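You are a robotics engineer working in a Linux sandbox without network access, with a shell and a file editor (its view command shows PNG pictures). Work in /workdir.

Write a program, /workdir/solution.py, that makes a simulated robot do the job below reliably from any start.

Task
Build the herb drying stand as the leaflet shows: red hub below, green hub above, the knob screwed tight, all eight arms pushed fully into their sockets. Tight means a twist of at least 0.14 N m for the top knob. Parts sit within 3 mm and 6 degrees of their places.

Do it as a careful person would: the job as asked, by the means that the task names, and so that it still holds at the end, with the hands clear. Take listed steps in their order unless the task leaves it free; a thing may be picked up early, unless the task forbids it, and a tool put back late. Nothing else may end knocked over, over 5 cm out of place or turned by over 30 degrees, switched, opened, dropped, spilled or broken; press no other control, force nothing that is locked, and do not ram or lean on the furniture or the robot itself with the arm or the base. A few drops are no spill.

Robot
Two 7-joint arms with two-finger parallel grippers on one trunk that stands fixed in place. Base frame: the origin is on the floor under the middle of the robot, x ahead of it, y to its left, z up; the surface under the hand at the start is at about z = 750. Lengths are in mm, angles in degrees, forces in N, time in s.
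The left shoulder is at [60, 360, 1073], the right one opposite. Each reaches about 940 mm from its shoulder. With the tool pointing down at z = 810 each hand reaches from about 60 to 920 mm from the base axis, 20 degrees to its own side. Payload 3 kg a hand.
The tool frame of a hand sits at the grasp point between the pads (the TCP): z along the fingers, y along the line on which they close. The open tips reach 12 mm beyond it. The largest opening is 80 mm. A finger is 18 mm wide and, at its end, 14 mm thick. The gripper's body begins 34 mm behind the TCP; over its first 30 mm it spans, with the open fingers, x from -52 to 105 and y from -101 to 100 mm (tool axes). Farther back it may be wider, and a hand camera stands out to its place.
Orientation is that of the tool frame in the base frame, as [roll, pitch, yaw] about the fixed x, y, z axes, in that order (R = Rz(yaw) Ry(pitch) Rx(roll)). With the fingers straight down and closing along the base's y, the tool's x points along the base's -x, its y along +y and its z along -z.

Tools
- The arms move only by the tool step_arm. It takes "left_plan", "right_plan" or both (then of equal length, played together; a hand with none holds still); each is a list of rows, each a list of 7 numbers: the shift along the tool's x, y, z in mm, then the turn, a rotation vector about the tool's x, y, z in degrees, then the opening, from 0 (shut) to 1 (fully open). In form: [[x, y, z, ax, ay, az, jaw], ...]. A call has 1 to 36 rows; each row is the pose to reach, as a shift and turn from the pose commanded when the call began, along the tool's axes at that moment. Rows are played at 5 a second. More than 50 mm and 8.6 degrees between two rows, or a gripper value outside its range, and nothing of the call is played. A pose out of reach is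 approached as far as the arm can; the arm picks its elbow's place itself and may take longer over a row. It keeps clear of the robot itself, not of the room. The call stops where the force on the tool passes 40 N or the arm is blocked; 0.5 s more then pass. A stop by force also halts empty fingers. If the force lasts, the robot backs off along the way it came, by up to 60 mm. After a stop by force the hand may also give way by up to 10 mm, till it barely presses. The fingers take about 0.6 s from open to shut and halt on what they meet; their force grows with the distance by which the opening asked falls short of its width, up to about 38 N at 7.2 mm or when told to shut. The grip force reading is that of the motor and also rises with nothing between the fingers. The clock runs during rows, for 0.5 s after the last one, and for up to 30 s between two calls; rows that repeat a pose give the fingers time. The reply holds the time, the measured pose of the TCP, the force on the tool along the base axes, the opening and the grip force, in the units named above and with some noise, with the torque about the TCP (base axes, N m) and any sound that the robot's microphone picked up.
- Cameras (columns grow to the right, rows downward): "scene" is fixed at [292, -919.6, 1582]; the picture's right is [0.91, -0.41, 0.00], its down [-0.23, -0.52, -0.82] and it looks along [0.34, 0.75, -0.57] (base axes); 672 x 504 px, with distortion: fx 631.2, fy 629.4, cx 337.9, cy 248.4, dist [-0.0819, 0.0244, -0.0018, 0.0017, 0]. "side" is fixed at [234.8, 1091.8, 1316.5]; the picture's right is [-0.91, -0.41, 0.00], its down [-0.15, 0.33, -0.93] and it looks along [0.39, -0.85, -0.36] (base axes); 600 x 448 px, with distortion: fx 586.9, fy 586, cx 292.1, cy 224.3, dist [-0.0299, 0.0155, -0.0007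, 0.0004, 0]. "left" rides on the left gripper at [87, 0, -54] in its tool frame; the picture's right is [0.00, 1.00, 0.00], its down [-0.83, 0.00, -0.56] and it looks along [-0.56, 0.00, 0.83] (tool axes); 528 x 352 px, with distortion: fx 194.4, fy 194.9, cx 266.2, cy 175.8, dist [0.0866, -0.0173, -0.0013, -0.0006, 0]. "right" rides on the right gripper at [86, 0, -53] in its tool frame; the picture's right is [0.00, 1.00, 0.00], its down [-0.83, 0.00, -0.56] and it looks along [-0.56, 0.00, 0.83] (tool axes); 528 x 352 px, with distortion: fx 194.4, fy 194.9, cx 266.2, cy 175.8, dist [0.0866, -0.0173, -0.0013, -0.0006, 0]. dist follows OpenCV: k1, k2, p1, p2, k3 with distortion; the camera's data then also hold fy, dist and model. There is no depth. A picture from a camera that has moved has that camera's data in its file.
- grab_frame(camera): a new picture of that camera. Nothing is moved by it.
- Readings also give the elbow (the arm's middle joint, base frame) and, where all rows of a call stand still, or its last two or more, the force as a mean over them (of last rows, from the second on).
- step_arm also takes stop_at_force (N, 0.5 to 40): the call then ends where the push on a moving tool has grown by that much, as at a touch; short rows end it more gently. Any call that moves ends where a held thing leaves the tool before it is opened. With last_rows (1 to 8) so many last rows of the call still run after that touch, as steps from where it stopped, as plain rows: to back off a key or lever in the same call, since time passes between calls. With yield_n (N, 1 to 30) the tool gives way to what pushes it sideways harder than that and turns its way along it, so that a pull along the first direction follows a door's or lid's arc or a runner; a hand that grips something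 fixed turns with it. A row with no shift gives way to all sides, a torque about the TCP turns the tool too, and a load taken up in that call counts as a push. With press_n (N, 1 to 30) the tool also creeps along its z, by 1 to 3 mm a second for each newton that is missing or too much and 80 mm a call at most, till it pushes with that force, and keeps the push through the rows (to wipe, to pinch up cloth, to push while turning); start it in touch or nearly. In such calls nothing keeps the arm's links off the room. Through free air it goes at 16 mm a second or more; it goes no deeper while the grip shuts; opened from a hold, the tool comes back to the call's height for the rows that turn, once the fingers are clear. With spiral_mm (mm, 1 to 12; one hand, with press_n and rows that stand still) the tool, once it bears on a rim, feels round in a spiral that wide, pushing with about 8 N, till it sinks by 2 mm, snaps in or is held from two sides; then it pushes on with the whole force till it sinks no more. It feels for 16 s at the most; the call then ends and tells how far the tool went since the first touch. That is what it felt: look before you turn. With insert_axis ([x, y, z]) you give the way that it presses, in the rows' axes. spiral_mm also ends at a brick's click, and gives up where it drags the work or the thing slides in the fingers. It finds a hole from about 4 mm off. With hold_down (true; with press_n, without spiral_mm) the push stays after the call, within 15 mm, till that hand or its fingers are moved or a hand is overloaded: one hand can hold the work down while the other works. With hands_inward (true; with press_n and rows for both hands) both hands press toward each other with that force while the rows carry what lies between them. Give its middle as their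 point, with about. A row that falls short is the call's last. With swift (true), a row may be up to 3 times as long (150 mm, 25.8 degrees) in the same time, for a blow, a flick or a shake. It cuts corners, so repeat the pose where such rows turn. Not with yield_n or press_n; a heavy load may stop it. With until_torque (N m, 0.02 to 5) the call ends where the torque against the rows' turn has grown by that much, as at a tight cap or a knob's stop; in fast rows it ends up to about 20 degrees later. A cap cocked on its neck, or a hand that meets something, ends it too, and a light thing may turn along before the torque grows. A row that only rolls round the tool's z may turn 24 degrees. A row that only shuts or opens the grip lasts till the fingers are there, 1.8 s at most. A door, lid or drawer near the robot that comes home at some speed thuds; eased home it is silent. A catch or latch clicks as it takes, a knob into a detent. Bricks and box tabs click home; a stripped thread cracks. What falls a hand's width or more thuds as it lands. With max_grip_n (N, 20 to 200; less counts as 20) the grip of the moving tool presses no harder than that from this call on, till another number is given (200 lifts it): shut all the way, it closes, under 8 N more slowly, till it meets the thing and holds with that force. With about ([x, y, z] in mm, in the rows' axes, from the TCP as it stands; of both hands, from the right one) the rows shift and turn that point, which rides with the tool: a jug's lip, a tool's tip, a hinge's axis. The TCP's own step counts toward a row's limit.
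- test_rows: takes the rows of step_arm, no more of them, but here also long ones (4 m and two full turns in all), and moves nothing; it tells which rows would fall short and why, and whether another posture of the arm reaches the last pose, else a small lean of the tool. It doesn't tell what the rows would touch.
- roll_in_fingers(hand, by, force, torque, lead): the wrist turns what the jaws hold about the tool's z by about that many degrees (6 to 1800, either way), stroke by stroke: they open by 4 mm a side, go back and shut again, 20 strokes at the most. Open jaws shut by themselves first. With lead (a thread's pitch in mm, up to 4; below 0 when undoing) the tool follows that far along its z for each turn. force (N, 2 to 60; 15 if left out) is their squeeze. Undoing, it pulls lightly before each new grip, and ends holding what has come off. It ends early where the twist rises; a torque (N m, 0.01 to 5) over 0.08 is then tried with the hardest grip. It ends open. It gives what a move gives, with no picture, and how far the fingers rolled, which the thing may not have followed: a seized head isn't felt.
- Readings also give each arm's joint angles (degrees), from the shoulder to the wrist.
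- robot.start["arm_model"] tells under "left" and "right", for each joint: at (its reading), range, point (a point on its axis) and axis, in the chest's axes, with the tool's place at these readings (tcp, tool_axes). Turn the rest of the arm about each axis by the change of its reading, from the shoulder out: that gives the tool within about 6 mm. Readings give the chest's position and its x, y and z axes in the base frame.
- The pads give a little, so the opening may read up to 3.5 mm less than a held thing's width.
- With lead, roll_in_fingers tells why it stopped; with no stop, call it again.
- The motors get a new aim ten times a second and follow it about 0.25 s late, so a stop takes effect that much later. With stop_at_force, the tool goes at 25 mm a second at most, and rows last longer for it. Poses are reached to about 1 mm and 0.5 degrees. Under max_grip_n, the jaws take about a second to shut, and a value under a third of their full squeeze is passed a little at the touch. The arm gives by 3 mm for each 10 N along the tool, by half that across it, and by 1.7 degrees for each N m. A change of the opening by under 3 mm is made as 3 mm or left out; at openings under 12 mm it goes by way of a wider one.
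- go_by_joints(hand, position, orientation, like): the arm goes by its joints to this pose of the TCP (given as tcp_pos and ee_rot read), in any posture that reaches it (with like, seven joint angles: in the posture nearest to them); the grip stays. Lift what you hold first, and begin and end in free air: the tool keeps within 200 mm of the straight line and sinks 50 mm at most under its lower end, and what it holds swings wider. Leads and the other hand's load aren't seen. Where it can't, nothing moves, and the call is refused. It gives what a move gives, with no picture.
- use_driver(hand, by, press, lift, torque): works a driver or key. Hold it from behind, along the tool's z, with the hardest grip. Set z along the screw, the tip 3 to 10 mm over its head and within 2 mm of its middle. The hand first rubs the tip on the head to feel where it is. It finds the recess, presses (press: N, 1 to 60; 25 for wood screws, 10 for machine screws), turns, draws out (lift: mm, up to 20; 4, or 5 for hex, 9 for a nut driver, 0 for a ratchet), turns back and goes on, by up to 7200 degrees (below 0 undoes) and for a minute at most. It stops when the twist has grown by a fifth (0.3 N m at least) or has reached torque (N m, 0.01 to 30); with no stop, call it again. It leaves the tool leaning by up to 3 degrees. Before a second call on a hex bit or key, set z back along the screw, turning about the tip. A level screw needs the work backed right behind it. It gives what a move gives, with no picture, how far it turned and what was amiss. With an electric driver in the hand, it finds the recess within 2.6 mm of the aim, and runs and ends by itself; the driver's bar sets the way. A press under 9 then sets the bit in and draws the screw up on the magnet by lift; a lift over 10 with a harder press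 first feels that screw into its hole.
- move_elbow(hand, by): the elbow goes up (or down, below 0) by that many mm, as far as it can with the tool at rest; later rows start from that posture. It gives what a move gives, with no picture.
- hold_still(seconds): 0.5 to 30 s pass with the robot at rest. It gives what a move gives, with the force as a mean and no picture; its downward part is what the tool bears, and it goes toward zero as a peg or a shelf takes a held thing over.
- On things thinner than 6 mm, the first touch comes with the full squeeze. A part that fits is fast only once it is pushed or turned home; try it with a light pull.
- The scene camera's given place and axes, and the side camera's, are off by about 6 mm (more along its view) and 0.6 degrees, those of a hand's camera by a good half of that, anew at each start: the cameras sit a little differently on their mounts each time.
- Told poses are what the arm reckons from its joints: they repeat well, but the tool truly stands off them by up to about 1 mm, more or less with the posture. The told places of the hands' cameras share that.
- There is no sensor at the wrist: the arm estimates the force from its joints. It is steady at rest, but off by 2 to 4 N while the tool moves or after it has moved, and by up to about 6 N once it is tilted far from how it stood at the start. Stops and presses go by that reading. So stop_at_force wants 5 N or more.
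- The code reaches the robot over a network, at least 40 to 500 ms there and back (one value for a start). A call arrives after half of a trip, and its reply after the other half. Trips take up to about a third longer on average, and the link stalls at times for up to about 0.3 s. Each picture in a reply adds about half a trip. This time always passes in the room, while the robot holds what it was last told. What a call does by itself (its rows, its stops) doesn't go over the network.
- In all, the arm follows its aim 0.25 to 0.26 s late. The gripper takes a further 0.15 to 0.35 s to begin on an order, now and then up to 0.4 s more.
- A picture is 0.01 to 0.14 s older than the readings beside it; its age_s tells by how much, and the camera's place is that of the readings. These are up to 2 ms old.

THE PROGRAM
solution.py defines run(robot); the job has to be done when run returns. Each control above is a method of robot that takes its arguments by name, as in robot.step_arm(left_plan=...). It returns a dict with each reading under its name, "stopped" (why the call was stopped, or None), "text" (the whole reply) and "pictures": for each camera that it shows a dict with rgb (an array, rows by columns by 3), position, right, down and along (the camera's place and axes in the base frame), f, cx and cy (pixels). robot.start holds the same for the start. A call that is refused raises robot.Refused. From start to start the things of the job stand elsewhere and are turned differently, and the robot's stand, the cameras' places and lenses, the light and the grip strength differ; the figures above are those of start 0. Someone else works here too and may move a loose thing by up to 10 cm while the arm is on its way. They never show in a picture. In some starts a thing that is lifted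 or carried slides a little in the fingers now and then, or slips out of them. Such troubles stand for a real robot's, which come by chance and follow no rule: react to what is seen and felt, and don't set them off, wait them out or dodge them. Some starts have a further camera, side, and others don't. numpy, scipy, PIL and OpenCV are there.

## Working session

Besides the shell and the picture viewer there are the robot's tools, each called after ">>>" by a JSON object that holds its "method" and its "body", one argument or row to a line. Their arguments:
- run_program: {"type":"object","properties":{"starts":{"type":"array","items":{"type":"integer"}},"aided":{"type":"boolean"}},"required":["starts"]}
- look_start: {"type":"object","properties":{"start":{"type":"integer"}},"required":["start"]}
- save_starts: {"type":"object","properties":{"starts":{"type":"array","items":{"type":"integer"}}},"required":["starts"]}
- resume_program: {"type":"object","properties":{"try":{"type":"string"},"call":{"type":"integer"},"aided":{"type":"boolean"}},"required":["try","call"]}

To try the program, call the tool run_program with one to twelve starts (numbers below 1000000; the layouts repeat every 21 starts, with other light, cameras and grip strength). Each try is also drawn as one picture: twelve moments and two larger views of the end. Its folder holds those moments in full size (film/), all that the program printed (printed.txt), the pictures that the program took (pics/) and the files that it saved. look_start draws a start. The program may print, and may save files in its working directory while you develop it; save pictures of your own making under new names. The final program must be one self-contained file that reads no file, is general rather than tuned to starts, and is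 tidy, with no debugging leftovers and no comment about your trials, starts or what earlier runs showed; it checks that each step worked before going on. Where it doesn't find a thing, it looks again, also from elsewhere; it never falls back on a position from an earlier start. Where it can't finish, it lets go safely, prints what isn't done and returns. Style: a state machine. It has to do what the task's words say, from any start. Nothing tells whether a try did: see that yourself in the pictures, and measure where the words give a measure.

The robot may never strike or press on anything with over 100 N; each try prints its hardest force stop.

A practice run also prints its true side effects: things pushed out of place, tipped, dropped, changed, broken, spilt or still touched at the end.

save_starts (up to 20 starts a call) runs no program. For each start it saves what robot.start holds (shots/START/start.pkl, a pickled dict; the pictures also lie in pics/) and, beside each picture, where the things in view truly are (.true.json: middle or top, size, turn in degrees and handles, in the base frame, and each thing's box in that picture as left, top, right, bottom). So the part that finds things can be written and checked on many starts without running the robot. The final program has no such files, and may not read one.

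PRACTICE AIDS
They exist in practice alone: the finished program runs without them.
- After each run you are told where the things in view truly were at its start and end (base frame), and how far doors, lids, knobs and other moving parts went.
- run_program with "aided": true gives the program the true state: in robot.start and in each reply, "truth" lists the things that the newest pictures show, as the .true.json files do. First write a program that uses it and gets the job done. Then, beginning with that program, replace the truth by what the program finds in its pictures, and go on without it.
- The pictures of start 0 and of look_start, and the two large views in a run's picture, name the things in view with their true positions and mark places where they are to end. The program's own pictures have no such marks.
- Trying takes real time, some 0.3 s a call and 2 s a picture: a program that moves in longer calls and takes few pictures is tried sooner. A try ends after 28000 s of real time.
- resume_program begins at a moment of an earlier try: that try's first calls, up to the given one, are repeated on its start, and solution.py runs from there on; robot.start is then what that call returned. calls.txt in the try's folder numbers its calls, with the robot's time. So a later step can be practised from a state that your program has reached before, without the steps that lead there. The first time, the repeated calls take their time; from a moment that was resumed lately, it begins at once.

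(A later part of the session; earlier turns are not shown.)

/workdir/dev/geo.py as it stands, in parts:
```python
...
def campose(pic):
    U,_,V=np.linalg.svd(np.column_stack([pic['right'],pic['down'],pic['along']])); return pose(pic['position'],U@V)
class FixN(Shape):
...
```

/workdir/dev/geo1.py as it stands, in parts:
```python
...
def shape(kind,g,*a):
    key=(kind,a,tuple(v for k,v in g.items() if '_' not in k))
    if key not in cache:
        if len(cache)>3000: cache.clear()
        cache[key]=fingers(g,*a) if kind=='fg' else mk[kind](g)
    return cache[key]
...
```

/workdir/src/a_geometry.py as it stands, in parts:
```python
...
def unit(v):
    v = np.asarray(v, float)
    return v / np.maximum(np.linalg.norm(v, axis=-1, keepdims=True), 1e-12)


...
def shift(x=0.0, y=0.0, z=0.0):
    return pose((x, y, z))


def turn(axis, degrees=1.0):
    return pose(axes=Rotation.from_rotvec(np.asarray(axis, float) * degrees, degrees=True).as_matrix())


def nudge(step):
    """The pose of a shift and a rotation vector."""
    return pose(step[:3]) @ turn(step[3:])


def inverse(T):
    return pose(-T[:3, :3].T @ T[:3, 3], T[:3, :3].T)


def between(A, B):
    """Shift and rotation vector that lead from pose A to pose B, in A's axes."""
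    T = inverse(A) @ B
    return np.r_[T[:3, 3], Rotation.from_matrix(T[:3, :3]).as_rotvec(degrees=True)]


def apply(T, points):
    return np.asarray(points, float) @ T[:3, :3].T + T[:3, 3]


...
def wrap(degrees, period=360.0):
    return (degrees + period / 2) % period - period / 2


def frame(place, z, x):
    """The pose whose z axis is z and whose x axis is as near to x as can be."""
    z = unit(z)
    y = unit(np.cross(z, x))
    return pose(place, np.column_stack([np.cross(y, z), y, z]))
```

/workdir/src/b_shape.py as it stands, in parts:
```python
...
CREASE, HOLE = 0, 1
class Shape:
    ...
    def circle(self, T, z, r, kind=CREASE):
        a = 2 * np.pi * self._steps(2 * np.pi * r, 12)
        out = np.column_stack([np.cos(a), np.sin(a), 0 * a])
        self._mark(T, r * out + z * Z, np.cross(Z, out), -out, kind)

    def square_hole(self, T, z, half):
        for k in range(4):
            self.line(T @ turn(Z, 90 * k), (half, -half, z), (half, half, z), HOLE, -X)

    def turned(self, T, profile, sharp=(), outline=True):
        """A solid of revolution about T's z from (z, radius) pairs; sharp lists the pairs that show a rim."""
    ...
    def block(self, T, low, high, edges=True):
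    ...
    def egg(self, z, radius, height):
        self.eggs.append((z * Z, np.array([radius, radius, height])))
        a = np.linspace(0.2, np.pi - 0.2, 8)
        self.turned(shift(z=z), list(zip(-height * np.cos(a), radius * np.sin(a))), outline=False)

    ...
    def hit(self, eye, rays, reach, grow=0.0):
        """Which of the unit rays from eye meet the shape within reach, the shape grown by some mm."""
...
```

View /tmp/b.png

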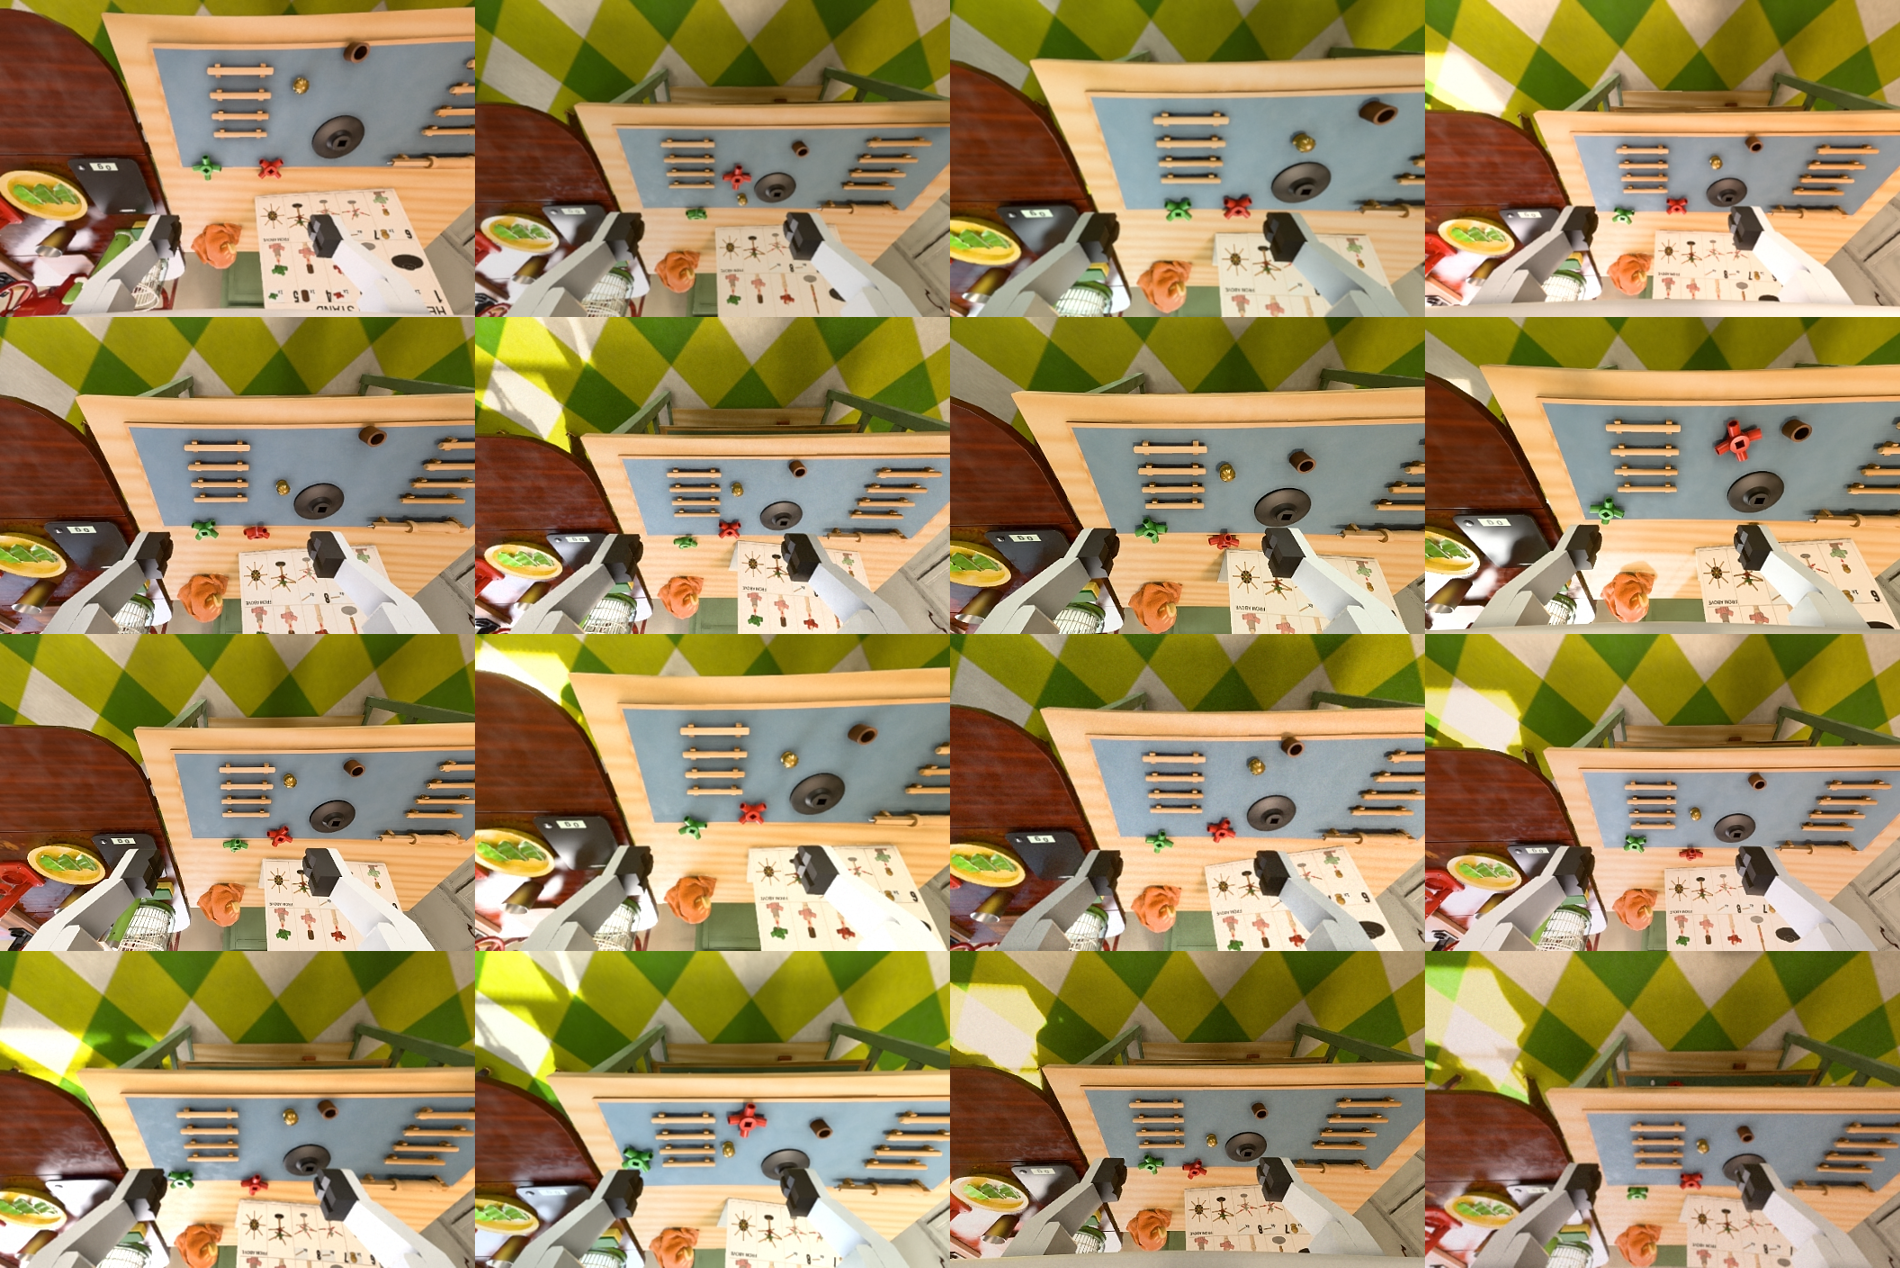

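```bash
cd /workdir; python3 - <<'E'
s=open('src/b_shape.py').read()
s+='''
    def cloud(self, spacing=6.0):
        """Points all over the surface."""
        def spread(low, high):
            return np.linspace(low, high, int(np.ceil((high - low) / spacing)) + 1)
        points = []
        for cone in self.cones:
            length, radius, slope = cone[6:]
            T = frame(cone[:3], cone[3:6], X + 0.37 * Y + 0.11 * Z)
            for z in spread(0, length * np.hypot(1, slope)) / np.hypot(1, slope):
                r = radius + slope * z
                a = spread(0, 2 * np.pi * r)[1:] / r
                points.append(apply(T, np.column_stack([r * np.cos(a), r * np.sin(a), z + 0 * a])))
        for box in self.boxes:
            grid = np.stack(np.meshgrid(*[spread(-h, h) for h in box[12:]]), -1).reshape(-1, 3)
            skin = grid[np.any(np.abs(grid) > box[12:] - 1e-6, 1)]
            points.append(box[:3] + skin @ box[3:12].reshape(3, 3))
        return np.vstack(points)
'''
open('src/b_shape.py','w').write(s)
E
cat > src/c_parts.py <<'E'


# ----------------------------------------------------------------------------
# The kit and the gripper. Each part's z is its axis, its origin at its lower end.
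# ----------------------------------------------------------------------------

HERE = np.eye(4)
ARM_LENGTH = 130.0
SOCKET_RISE = 15.0
SOCKET_DEPTH = 20.0
POST_SQUARE_TOP, POST_TOP = 209.0, 221.0
SEAT = {"post": 6.0, "red": 134.0, "spacer": 160.0, "green": 190.0, "knob": 216.0}   # heights over the foot's sole


def socket(hub, k):
    """The mouth of a hub's socket in the hub's frame: z points out of it, x upward."""
    bearing = 90 * k + (45 if hub == "green" else 0)
    return turn(Z, bearing) @ shift(z=6.0) @ turn(Y, 90 - SOCKET_RISE) @ turn(Z, 180) @ shift(z=40.0)


def foot_shape():
    s = Shape("iron", 3.0)
    s.turned(HERE, [(0, 60), (3.5, 60), (14, 28), (20, 20.7), (28, 20.7)], sharp=(0, 1, 4))
    s.square_hole(HERE, 28, 9.1)
    return s


def post_shape():
    s = Shape("wood")
    s.block(HERE, (-8.9, -8.9, 0), (8.9, 8.9, 22))
    s.turned(HERE, [(22, 15), (34, 15), (40, 11.2), (68, 12.6), (109.5, 10.6), (115.6, 15), (128, 15)], sharp=(0, 6))
    s.block(HERE, (-7, -7, 128), (7, 7, POST_SQUARE_TOP))
    s.turned(HERE, [(POST_SQUARE_TOP, 2.7), (POST_TOP, 2.7)], outline=False)
    return s


def hub_shape(colour):
    s = Shape(colour)
    s.turned(HERE, [(0, 16.9), (26, 16.9)], sharp=(0, 1))
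    for z in (0, 26):
        s.square_hole(HERE, z, 7.25)
    for k in range(4):
        s.turned(socket(colour, k), [(-25, 9.25), (0, 9.25)], sharp=(1,))
        s.circle(socket(colour, k), 0, 6.25, HOLE)
    return s


def spacer_shape():
    s = Shape("brown")
    s.turned(HERE, [(0, 14.9), (30, 14.9)], sharp=(0, 1))
    for z in (0, 30):
        s.circle(HERE, z, 10.45, HOLE)
    return s


def knob_shape():
    s = Shape("brass", 1.5)
    s.turned(HERE, [(0, 13), (3, 13), (6, 9)], sharp=(0,))
    s.egg(18.0, 14.3, 14.6)
    return s


def arm_shape():
    s = Shape("wood", 2.5)
    s.turned(HERE, [(0, 5.2), (0.8, 6), (ARM_LENGTH - 0.8, 6), (ARM_LENGTH, 5.2)], sharp=(0, 3))
    return s


def rest_shape():
    s = Shape("wood")
    s.block(HERE, (-14, -14, -5), (1, 14, 5), edges=False)
    return s


def gripper_shape(width, camera=True):
    """The hand in its tool frame; the first two boxes are the finger tips."""
    s = Shape("rubber", 1.0)
    for low, high in (((-9.5, 0, -7), (9.5, 14, 12)), ((-10, 7, -22), (10, 22, -7)), ((-11, 3, -34), (11, 27, -22))):
        for T in (HERE, turn(Z, 180)):
            s.block(T @ shift(y=width / 2), low, high, edges=False)
    s.block(HERE, (-22, -96, -45), (22, 96, -34), edges=False)
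    s.block(HERE, (-31, -102, -100), (31, 102, -45), edges=False)
    s.block(HERE, (-53, -20, -82), (-31, 20, -38), edges=False)
    s.block(HERE, (-55, -55, -160), (55, 55, -100), edges=False)
    if camera:
        s.block(HERE, (68, -15, -78), (108, 15, -38), edges=False)
        s.block(HERE, (31, -6, -92), (70, 6, -58), edges=False)
    return s


def pads_shape(width):
    """The edges of the finger pads that the hand's own camera sees."""
    s = Shape("rubber", 1.0)
    for sign in (1, -1):
        def corner(x, y, z):
            return x, sign * (width / 2 + y), z
        s.line(HERE, corner(9.6, 1, 9.0), corner(9.6, 7, 9.0))
        s.line(HERE, corner(-6.6, 1.5, -6.4), corner(-6.6, 6, -6.4))
        s.line(HERE, corner(9.6, 9.0, 9.0), corner(9.5, 9.1, -6.1))
        s.line(HERE, corner(9.5, 7.8, -6.1), corner(-6.6, 7.6, -6.4))
    return s


SHAPES = {"foot": foot_shape(), "post": post_shape(), "red": hub_shape("red"), "green": hub_shape("green"),
          "spacer": spacer_shape(), "knob": knob_shape(), "arm": arm_shape(), "rest": rest_shape()}
CLOUDS = {kind: shape.cloud() for kind, shape in SHAPES.items()}
MIDDLE = {"foot": 10.0, "post": 100.0, "red": 13.0, "green": 13.0, "spacer": 15.0, "knob": 17.0,
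          "arm": ARM_LENGTH / 2, "rest": 0.0}


class Body:
    """A thing and its pose: in the base frame, or in the tool frame of the hand that holds it."""

    def __init__(self, kind, T, hand=None, shape=None):
        self.kind, self.T, self.hand = kind, T, hand
        self.shape = shape or SHAPES[kind]

    def placed(self, tools):
        return self.T if self.hand is None else tools[self.hand] @ self.T

    @property
    def middle(self):
        return apply(self.T, MIDDLE[self.kind] * Z)
E
cat > src/d_vision.py <<'E'


# ----------------------------------------------------------------------------
# Vision: colours, and poses from edges
# ----------------------------------------------------------------------------

def ramp(value, none, full):
    return np.clip((value - none) / (full - none), 0, 1)


def likeness(rgb, colour):
    """How much each pixel looks like a material, from 0 to 1."""
    r, g, b = np.moveaxis(np.maximum(rgb, 0) + 6.0, -1, 0)
    warm, cool, top = np.log(r / g), np.log(b / g), np.maximum(np.maximum(r, g), b)
    if colour == "red":
        return ramp(warm, 0.42, 0.7) * ramp(warm + cool, -0.15, 0.15)
    if colour == "green":
        return ramp(warm, -0.1, -0.25) * ramp(cool, -0.12, -0.3)
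    if colour == "wood":
        return ramp(warm - cool, 0.15, 0.4) * ramp(warm, 0.0, 0.1) * ramp(warm, 0.8, 0.6) * ramp(top, 45, 80)
    if colour == "brass":
        return ramp(cool, -0.35, -0.7) * ramp(warm, -0.05, 0.08) * ramp(warm, 0.7, 0.5)
    if colour == "brown":
        return ramp(warm, 0.18, 0.35) * ramp(warm, 1.0, 0.8) * ramp(cool, -0.15, -0.35) * ramp(top, 190, 140)
    if colour == "iron":
        return ramp(warm - cool, -0.12, 0.08) * ramp(warm - cool, 0.75, 0.5) * ramp(top, 210, 160)
    if colour == "rubber":
        return ramp(top, 140, 90)
    return ramp(warm - cool, 0.16, 0.02) * ramp(cool, -0.2, -0.1) * ramp(top, 35, 60)   # the blue mat


def camera_pose(picture):
    return frame(picture["position"], picture["along"], picture["right"])


class View:
    """One picture of a hand's camera, with where both hands stood."""

    def __init__(self, picture, side, tools, widths, mounts):
        self.side, self.tools, self.mounts = side, tools, mounts
        self.width = widths[side]
        self.rgb = np.asarray(picture["rgb"], np.float32)
        self.lens = np.array([[picture["f"], 0, picture["cx"]],
                              [0, picture.get("fy", picture["f"]), picture["cy"]], [0, 0, 1.0]])
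        self.dist = np.asarray(picture.get("dist", np.zeros(5)), float)
        self.hands = [Body("hand", HERE, s, gripper_shape(widths[s], s != side)) for s in tools]

    @property
    def eye(self):
        return self.tools[self.side] @ self.mounts[self.side]

    def project(self, points):
        """Pixels of points that are given in the camera's frame."""
        x, y = np.clip(points[:, :2] / np.maximum(points[:, 2:], 1.0), -1.9, 1.9).T
        k1, k2, p1, p2, k3 = self.dist
        r2 = np.minimum(x * x + y * y, 3.6)
        gain = 1 + r2 * (k1 + r2 * (k2 + r2 * k3))
        bent = np.column_stack([x * gain + 2 * p1 * x * y + p2 * (r2 + 2 * x * x),
                                y * gain + 2 * p2 * x * y + p1 * (r2 + 2 * y * y)])
        return bent * np.diag(self.lens)[:2] + self.lens[:2, 2]

    def within(self, pixels, margin=5):
        return np.all((pixels > margin) & (pixels < np.array(self.rgb.shape[1::-1]) - 1 - margin), axis=-1)

    def sample(self, pixels):
        pixels = pixels.astype(np.float32)
        return cv2.remap(self.rgb, pixels[..., 0], pixels[..., 1], cv2.INTER_CUBIC, borderMode=cv2.BORDER_REPLICATE)

    def hidden(self, points, bodies, grow=1.0):
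        """Which points (base frame) lie behind one of the bodies or a hand."""
        eye = self.eye[:3, 3]
        rays, reach = unit(points - eye), np.linalg.norm(points - eye, axis=1)
        behind = np.zeros(len(points), bool)
        for body in bodies + self.hands:
            back = inverse(body.placed(self.tools))
            behind |= body.shape.hit(apply(back, eye), rays @ back[:3, :3].T, reach - 2.5 * grow, grow)
        return behind


class Edges:
    """The edges that a body should show in a view, and what the picture has near them."""

    def __init__(self, view, eye, body, others):
        self.view, self.shape = view, body.shape
        placed = body.placed(view.tools)
        T = inverse(eye) @ placed
        origin = inverse(T)[:3, 3]
        rows, keep = body.shape.edges(origin)
        seen = apply(T, rows[:, :3])
        keep &= (seen[:, 2] > 15) & view.within(view.project(seen))
        rows = rows[keep]
        reach = np.linalg.norm(rows[:, :3] - origin, axis=1)
        rays = unit(rows[:, :3] - origin)
        keep = ~body.shape.hit(origin, rays, reach - 0.5, -0.15)
        if body.kind != "pads":
            keep[keep] = ~view.hidden(apply(placed, rows[keep, :3]), [b for b in others if b is not body])
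        keep &= np.linalg.norm(np.cross(rays, rows[:, 3:6]), axis=1) > 0.15
        rows, rays = rows[keep], rays[keep]

        across = unit(np.cross(rays, rows[:, 3:6]))
        one, two = (body.shape.hit(origin, unit(rays + s * across * 1.5 / view.lens[0, 0]), 1e4) for s in (1, -1))
        self.outline = (one != two) & (rows[:, 9] != HOLE)
        self.hole = rows[:, 9] == HOLE
        flip = np.where(self.hole, np.sum(across * rows[:, 6:9], 1) < 0, one & ~two)
        across[flip] *= -1

        self.points = apply(T, rows[:, :3])
        self.pixels = view.project(self.points)
        along = view.project(apply(T, rows[:, :3] + 0.1 * rows[:, 3:6])) - self.pixels
        self.normals = unit(along[:, ::-1] * (1, -1))
        outward = view.project(apply(T, rows[:, :3] + 0.1 * across)) - self.pixels
        self.normals *= np.where(np.sum(outward * self.normals, 1) < 0, -1, 1)[:, None]

    def search(self, span):
        """For each point the offset (px) of the best edge within span along its normal, and its weight."""
        steps = np.arange(-span - 3, span + 3.01, 0.5)
        line = self.pixels[:, None] + steps[:, None] * self.normals[:, None]
        along = (self.normals[:, ::-1] * (1, -1))[:, None]
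        profile = sum(self.view.sample(line + k * along) for k in (-1, 0, 1)) / 3
        n = len(steps) - 10

        def at(values, k):
            return values[:, 5 + k:5 + k + n]

        change = (at(profile, 2) - at(profile, -2)) / 2 + at(profile, 1) - at(profile, -1)
        strength = np.linalg.norm(change, axis=2)
        like = likeness(profile, self.shape.colour)
        inner, outer = (at(like, -3) + at(like, -5)) / 2, (at(like, 3) + at(like, 5)) / 2
        fits = np.where(self.outline[:, None], (0.05 + inner) * (1 - 0.75 * outer), 0.1 + 0.4 * np.maximum(inner, outer))
        fits = np.where(self.hole[:, None], (change.sum(2) < 0) * (0.3 + 0.7 * inner), fits)
        worth = fits * ramp(strength, 6, 40)
        peak = np.zeros_like(strength, bool)
        peak[:, 1:-1] = (strength[:, 1:-1] >= strength[:, :-2]) & (strength[:, 1:-1] > strength[:, 2:])
        offsets = steps[5:-5]
        best = np.argmax(peak * worth * strength ** 0.3 * np.exp(-(offsets / span) ** 2), 1).clip(1, n - 2)
        row = np.arange(len(best))
        a, b, c = (strength[row, best + k] for k in (-1, 0, 1))
        fine = 0.25 * np.clip((a - c) / np.minimum(a - 2 * b + c, -1e-6), -1, 1)
        return offsets[best] + fine, (peak * worth)[row, best]

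    def slopes(self, T):
        """How the points move along their normals (px) as a frame at T (camera's frame) shifts and turns."""
        gradient = np.column_stack([np.sum((self.view.project(self.points + 0.05 * d) - self.pixels) * self.normals, 1)
                                    for d in (X, Y, Z)]) / 0.05 @ T[:3, :3]
        return np.hstack([gradient, np.radians(np.cross(apply(inverse(T), self.points), gradient))])


class Free:
    """A body whose pose is to be measured, and how far it may be off along and about the axes of pivot."""

    def __init__(self, body, spread, pivot=None):
        self.body, self.spread = body, np.asarray(spread, float)
        self.pivot = body.T if pivot is None else pivot
        self.rest = inverse(self.pivot) @ body.T
        self.step = np.zeros(6)
        self.match = 0.0     # share of the expected edges that were found
        self.count = 0       # how many were expected
        self.doubt = self.spread

    def move(self, step):
        self.step = self.step + step
        self.body.T = self.pivot @ nudge(self.step) @ self.rest


VIEW_SPREAD = np.array([0.35, 0.35, 0.35, 0.08, 0.08, 0.08, 0.15])   # camera's pose and the outlines' bias (px)
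MOUNT_SPREAD = np.array([4.0, 4.0, 5.0, 0.4, 0.4, 0.4])


def fit(views, free, others=(), spans=(6, 4, 3, 2, 2), told_mount=None):
    """Moves the free bodies until their edges lie on those of the views.

    With told_mount, the mount of the views' camera is measured too."""
    others = [f.body for f in free if f.body.kind != "pads"] + list(others)
    first = 6 * len(free) + 6
    spread = np.concatenate([f.spread for f in free] + [MOUNT_SPREAD] + [VIEW_SPREAD] * len(views))
    drift = np.zeros((len(views), 7))
    mounts, side = views[0].mounts, views[0].side
    for span in spans:
        off = np.zeros(6) if told_mount is None else between(told_mount, mounts[side])
        H = np.diag(spread ** -2.0)
        pull = -np.concatenate([f.step for f in free] + [off, drift.ravel()]) / spread ** 2
        tally = np.zeros((len(free), 3))
        for v, view in enumerate(views):
            for i, f in enumerate(free):
                own = f.body.hand == view.side
                if f.body.kind == "pads" and not own:
                    continue
                eye = view.eye if own else view.eye @ nudge(drift[v, :6])
                edges = Edges(view, eye, f.body, others)
                if len(edges.points) < 4:
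                    continue
                offset, weight = edges.search(span)
                miss = offset - drift[v, 6] * edges.outline
                J = np.zeros((len(miss), len(spread)))
                J[:, 6 * i:6 * i + 6] = edges.slopes(inverse(eye) @ f.body.placed(view.tools) @ inverse(f.rest))
                camera = -edges.slopes(HERE)
                J[:, first - 6:first] = camera * (told_mount is not None)
                J[:, first + 7 * v:first + 7 * v + 7] = np.column_stack([camera * (not own), edges.outline])
                plain = edges.outline | edges.hole | (f.body.kind == "pads")
                tally[i] += plain.sum(), np.sum(plain * ramp(weight, 0.02, 0.3) * ramp(np.abs(miss), 1.6, 0.8)), 1
                weight = weight / (1 + (miss / (0.3 * span)) ** 2) ** 1.5 / 0.7 ** 2
                H += J.T @ (J * weight[:, None])
                pull += J.T @ (weight * miss)
        spreadings = np.linalg.inv(H)
        step = spreadings @ pull
        drift += step[first:].reshape(-1, 7)
        if told_mount is not None:
            mounts[side] = mounts[side] @ nudge(step[first - 6:first])
        for i, f in enumerate(free):
            f.move(step[6 * i:6 * i + 6])
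            f.count, f.match = int(tally[i, 0]), tally[i, 1] / max(tally[i, 0], 20)
            f.doubt = np.sqrt(np.diag(spreadings)[6 * i:6 * i + 6])
    return free
E
cat > src/e_arm.py <<'E'


# ----------------------------------------------------------------------------
# The arms: postures, and how near they come to things
# ----------------------------------------------------------------------------

SIDES = ("left", "right")
SIGN = {"left": 1.0, "right": -1.0}
OTHER = {"left": "right", "right": "left"}
DOWN = turn(Y, 180)
JOINT_LOW = np.array([-164, -99, -164, 6, -164, -33, -209.0])
JOINT_HIGH = np.array([164, 99, 164, 174, 164, 179, 119.0])
UPPER_ARM, FOREARM, ELBOW_OFFSET, WRIST_OFFSET, HAND_LENGTH = 316.0, 384.0, 82.5, 88.0, 207.0


def spin(axis, radians):
    """Rotation matrices about one of the axes 0, 1, 2."""
    radians = np.asarray(radians, float)
    R = np.zeros(radians.shape + (3, 3))
    i, j = (axis + 1) % 3, (axis + 2) % 3
    R[..., axis, axis] = 1
    R[..., i, i] = R[..., j, j] = np.cos(radians)
    R[..., j, i] = np.sin(radians)
    R[..., i, j] = -R[..., j, i]
    return R


class Linkage:
    """One arm's kinematics; joint angles as the robot reads them."""

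    def __init__(self, side, chest):
        self.shoulder = np.asarray(chest, float) + (60.0, 360.0 * SIGN[side], 0.0)
        self.sense = np.array([-SIGN[side], 1, -SIGN[side], -1, -SIGN[side], -1, -SIGN[side]])
        self.zero = np.array([0, 0, 0, 0, 0, 180.0, 0])

    def forward(self, joints):
        """Elbows, wrists and tool poses for rows of joint angles."""
        q = np.radians(np.atleast_2d(joints) * self.sense + self.zero).T
        R = spin(2, q[0]) @ spin(1, q[1]) @ spin(2, q[2])
        elbow = self.shoulder + R @ (ELBOW_OFFSET, 0, UPPER_ARM)
        R = R @ spin(1, -q[3])
        wrist = elbow + R @ (-ELBOW_OFFSET, 0, FOREARM)
        R = R @ spin(2, q[4]) @ spin(1, -q[5])
        tools = np.tile(HERE, (len(wrist), 1, 1))
        tools[:, :3, 3] = wrist + R @ (WRIST_OFFSET, 0, -HAND_LENGTH)
        tools[:, :3, :3] = R @ DOWN[:3, :3] @ spin(2, q[6])
        return elbow, wrist, tools

    def postures(self, T):
        """The postures within the joints' ranges that put the tool at T, as rows of joint angles."""
        last = np.radians(np.arange(JOINT_LOW[6], JOINT_HIGH[6], 1.5) * self.sense[6])
        R6 = T[:3, :3] @ spin(2, -last) @ DOWN[:3, :3]
        back = np.einsum("nji,nj->ni", R6, self.shoulder - T[:3, 3] + R6 @ (WRIST_OFFSET, 0, -HAND_LENGTH))
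        a, b = np.hypot(UPPER_ARM, ELBOW_OFFSET), np.hypot(FOREARM, ELBOW_OFFSET)
        cos = (np.sum(back ** 2, 1) - a * a - b * b) / (2 * a * b)
        q4 = -np.arccos(cos.clip(-1, 1)) - np.arctan2(ELBOW_OFFSET, UPPER_ARM) - np.arctan2(ELBOW_OFFSET, FOREARM)
        sx, _, sz = (spin(1, q4) @ (-ELBOW_OFFSET, 0, -UPPER_ARM) + (ELBOW_OFFSET, 0, -FOREARM)).T
        ok = (np.abs(cos) < 1) & (np.abs(back[:, 1]) < np.abs(sx))
        q5 = np.arcsin(-back[ok, 1] / sx[ok])
        q5 = np.r_[q5, np.pi - q5]
        last, R6, back, q4, sx, sz = (np.concatenate([v[ok], v[ok]]) for v in (last, R6, back, q4, sx, sz))
        q6 = np.arctan2(back[:, 0], back[:, 2]) - np.arctan2(sx * np.cos(q5), sz)
        R = R6 @ spin(1, q6) @ spin(2, -q5) @ spin(1, q4)
        q1, q2, q3 = np.arctan2(R[:, 1, 2], R[:, 0, 2]), np.arccos(R[:, 2, 2].clip(-1, 1)), np.arctan2(R[:, 2, 1], -R[:, 2, 0])
        q = np.vstack([np.column_stack([q1 + k * np.pi, q2 * (1 - 2 * k), q3 + k * np.pi, q4, q5, q6, last]) for k in (0, 1)])
        middle = (JOINT_LOW + JOINT_HIGH) / 2
        joints = middle + wrap((np.degrees(q) - self.zero) * self.sense - middle)
        return joints[np.all((joints > JOINT_LOW + 2) & (joints < JOINT_HIGH - 2), 1) & (joints[:, 3] > 35)]

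    @staticmethod
    def strain(joints):
        """How awkward postures are: near a joint's end, stretched out or with the elbow swung far."""
        room = np.minimum(joints - JOINT_LOW, JOINT_HIGH - joints)
        return (3 * np.sum(ramp(room, 25, 0) ** 2, -1) + 4 * ramp(joints[..., 3], 65, 35) ** 2
                + (joints[..., 2] / 50) ** 2 + (joints[..., 0] / 120) ** 2 + (joints[..., 4] / 160) ** 2)

    def easiest(self, T, near=None, bond=1.0):
        """The strain and joint angles of the best posture for T, kept close to near if given."""
        joints = self.postures(T)
        if not len(joints):
            return np.inf, None
        cost = self.strain(joints)
        if near is not None:
            cost = cost + bond * np.sum(((joints - near) / 60) ** 2, 1)
        return cost.min(), joints[cost.argmin()]
E
cat > dev/build.py <<'E'
import sys,glob
parts=sorted(glob.glob('/workdir/src/[a-z]_*.py'))
def lib(upto='z'):
    return ''.join(open(p).read() for p in parts if p.split('/')[-1][0]<=upto)
if __name__=='__main__':
    open('/workdir/solution.py','w').write(lib(sys.argv[1])+''.join('\n\n'+open(f).read() for f in sys.argv[2:]))
E
cat > /tmp/t.py <<'E'
import sys,time; sys.path.insert(0,'/workdir/dev'); import build; exec(build.lib('e'))
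rng=np.random.default_rng(0)
for side in SIDES:
    K=Linkage(side,(0,0,1073))
    q=np.array([6.0,-10.8,5.2,139.1,1.3,51.8,10.4]) if side=='left' else np.array([11.3,13.3,4.5,95.9,-1.1,70.7,16.0])
    print(np.round(K.forward(q)[2][0],2))
    for k in range(4):
        q=rng.uniform(JOINT_LOW+20,JOINT_HIGH-20); q[3]=rng.uniform(45,140); T=K.forward(q)[2][0]
        t=time.time(); Q=K.postures(T); dt=time.time()-t
        print(len(Q),np.abs(K.forward(Q)[2]-T).max() if len(Q) else None,np.abs(Q-q).max(1).min() if len(Q) else None,dt)
E
python3 /tmp/t.py
```

```text
[[-1.0000e+00 -0.0000e+00 -0.0000e+00  5.1298e+02]
 [-0.0000e+00  1.0000e+00 -0.0000e+00  2.6951e+02]
 [ 0.0000e+00 -0.0000e+00 -1.0000e+00  1.0181e+03]
 [ 0.0000e+00  0.0000e+00  0.0000e+00  1.0000e+00]]
121 6.252776074688882e-13 9.104972500799676 0.0011515617370605469
383 9.094947017729282e-13 0.7239250927913474 0.001064300537109375
363 1.8189894035458565e-12 0.3578064488492032 0.0010302066802978516
120 7.958078640513122e-13 5.970482390541008 0.0006470680236816406
[[-1.00000e+00 -0.00000e+00  0.00000e+00  6.68650e+02]
 [-0.00000e+00  1.00000e+00  0.00000e+00 -1.93100e+02]
 [-0.00000e+00  0.00000e+00 -1.00000e+00  1.10673e+03]
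 [ 0.00000e+00  0.00000e+00  0.00000e+00  1.00000e+00]]
170 9.094947017729282e-13 1.1130463177792365 0.0010340213775634766
309 4.831690603168681e-13 0.16579305684513201 0.0009992122650146484
526 9.663381206337363e-13 0.2609444885832488 0.0005555152893066406
94 6.252776074688882e-13 0.5777373465008679 0.00043511390686035156
```

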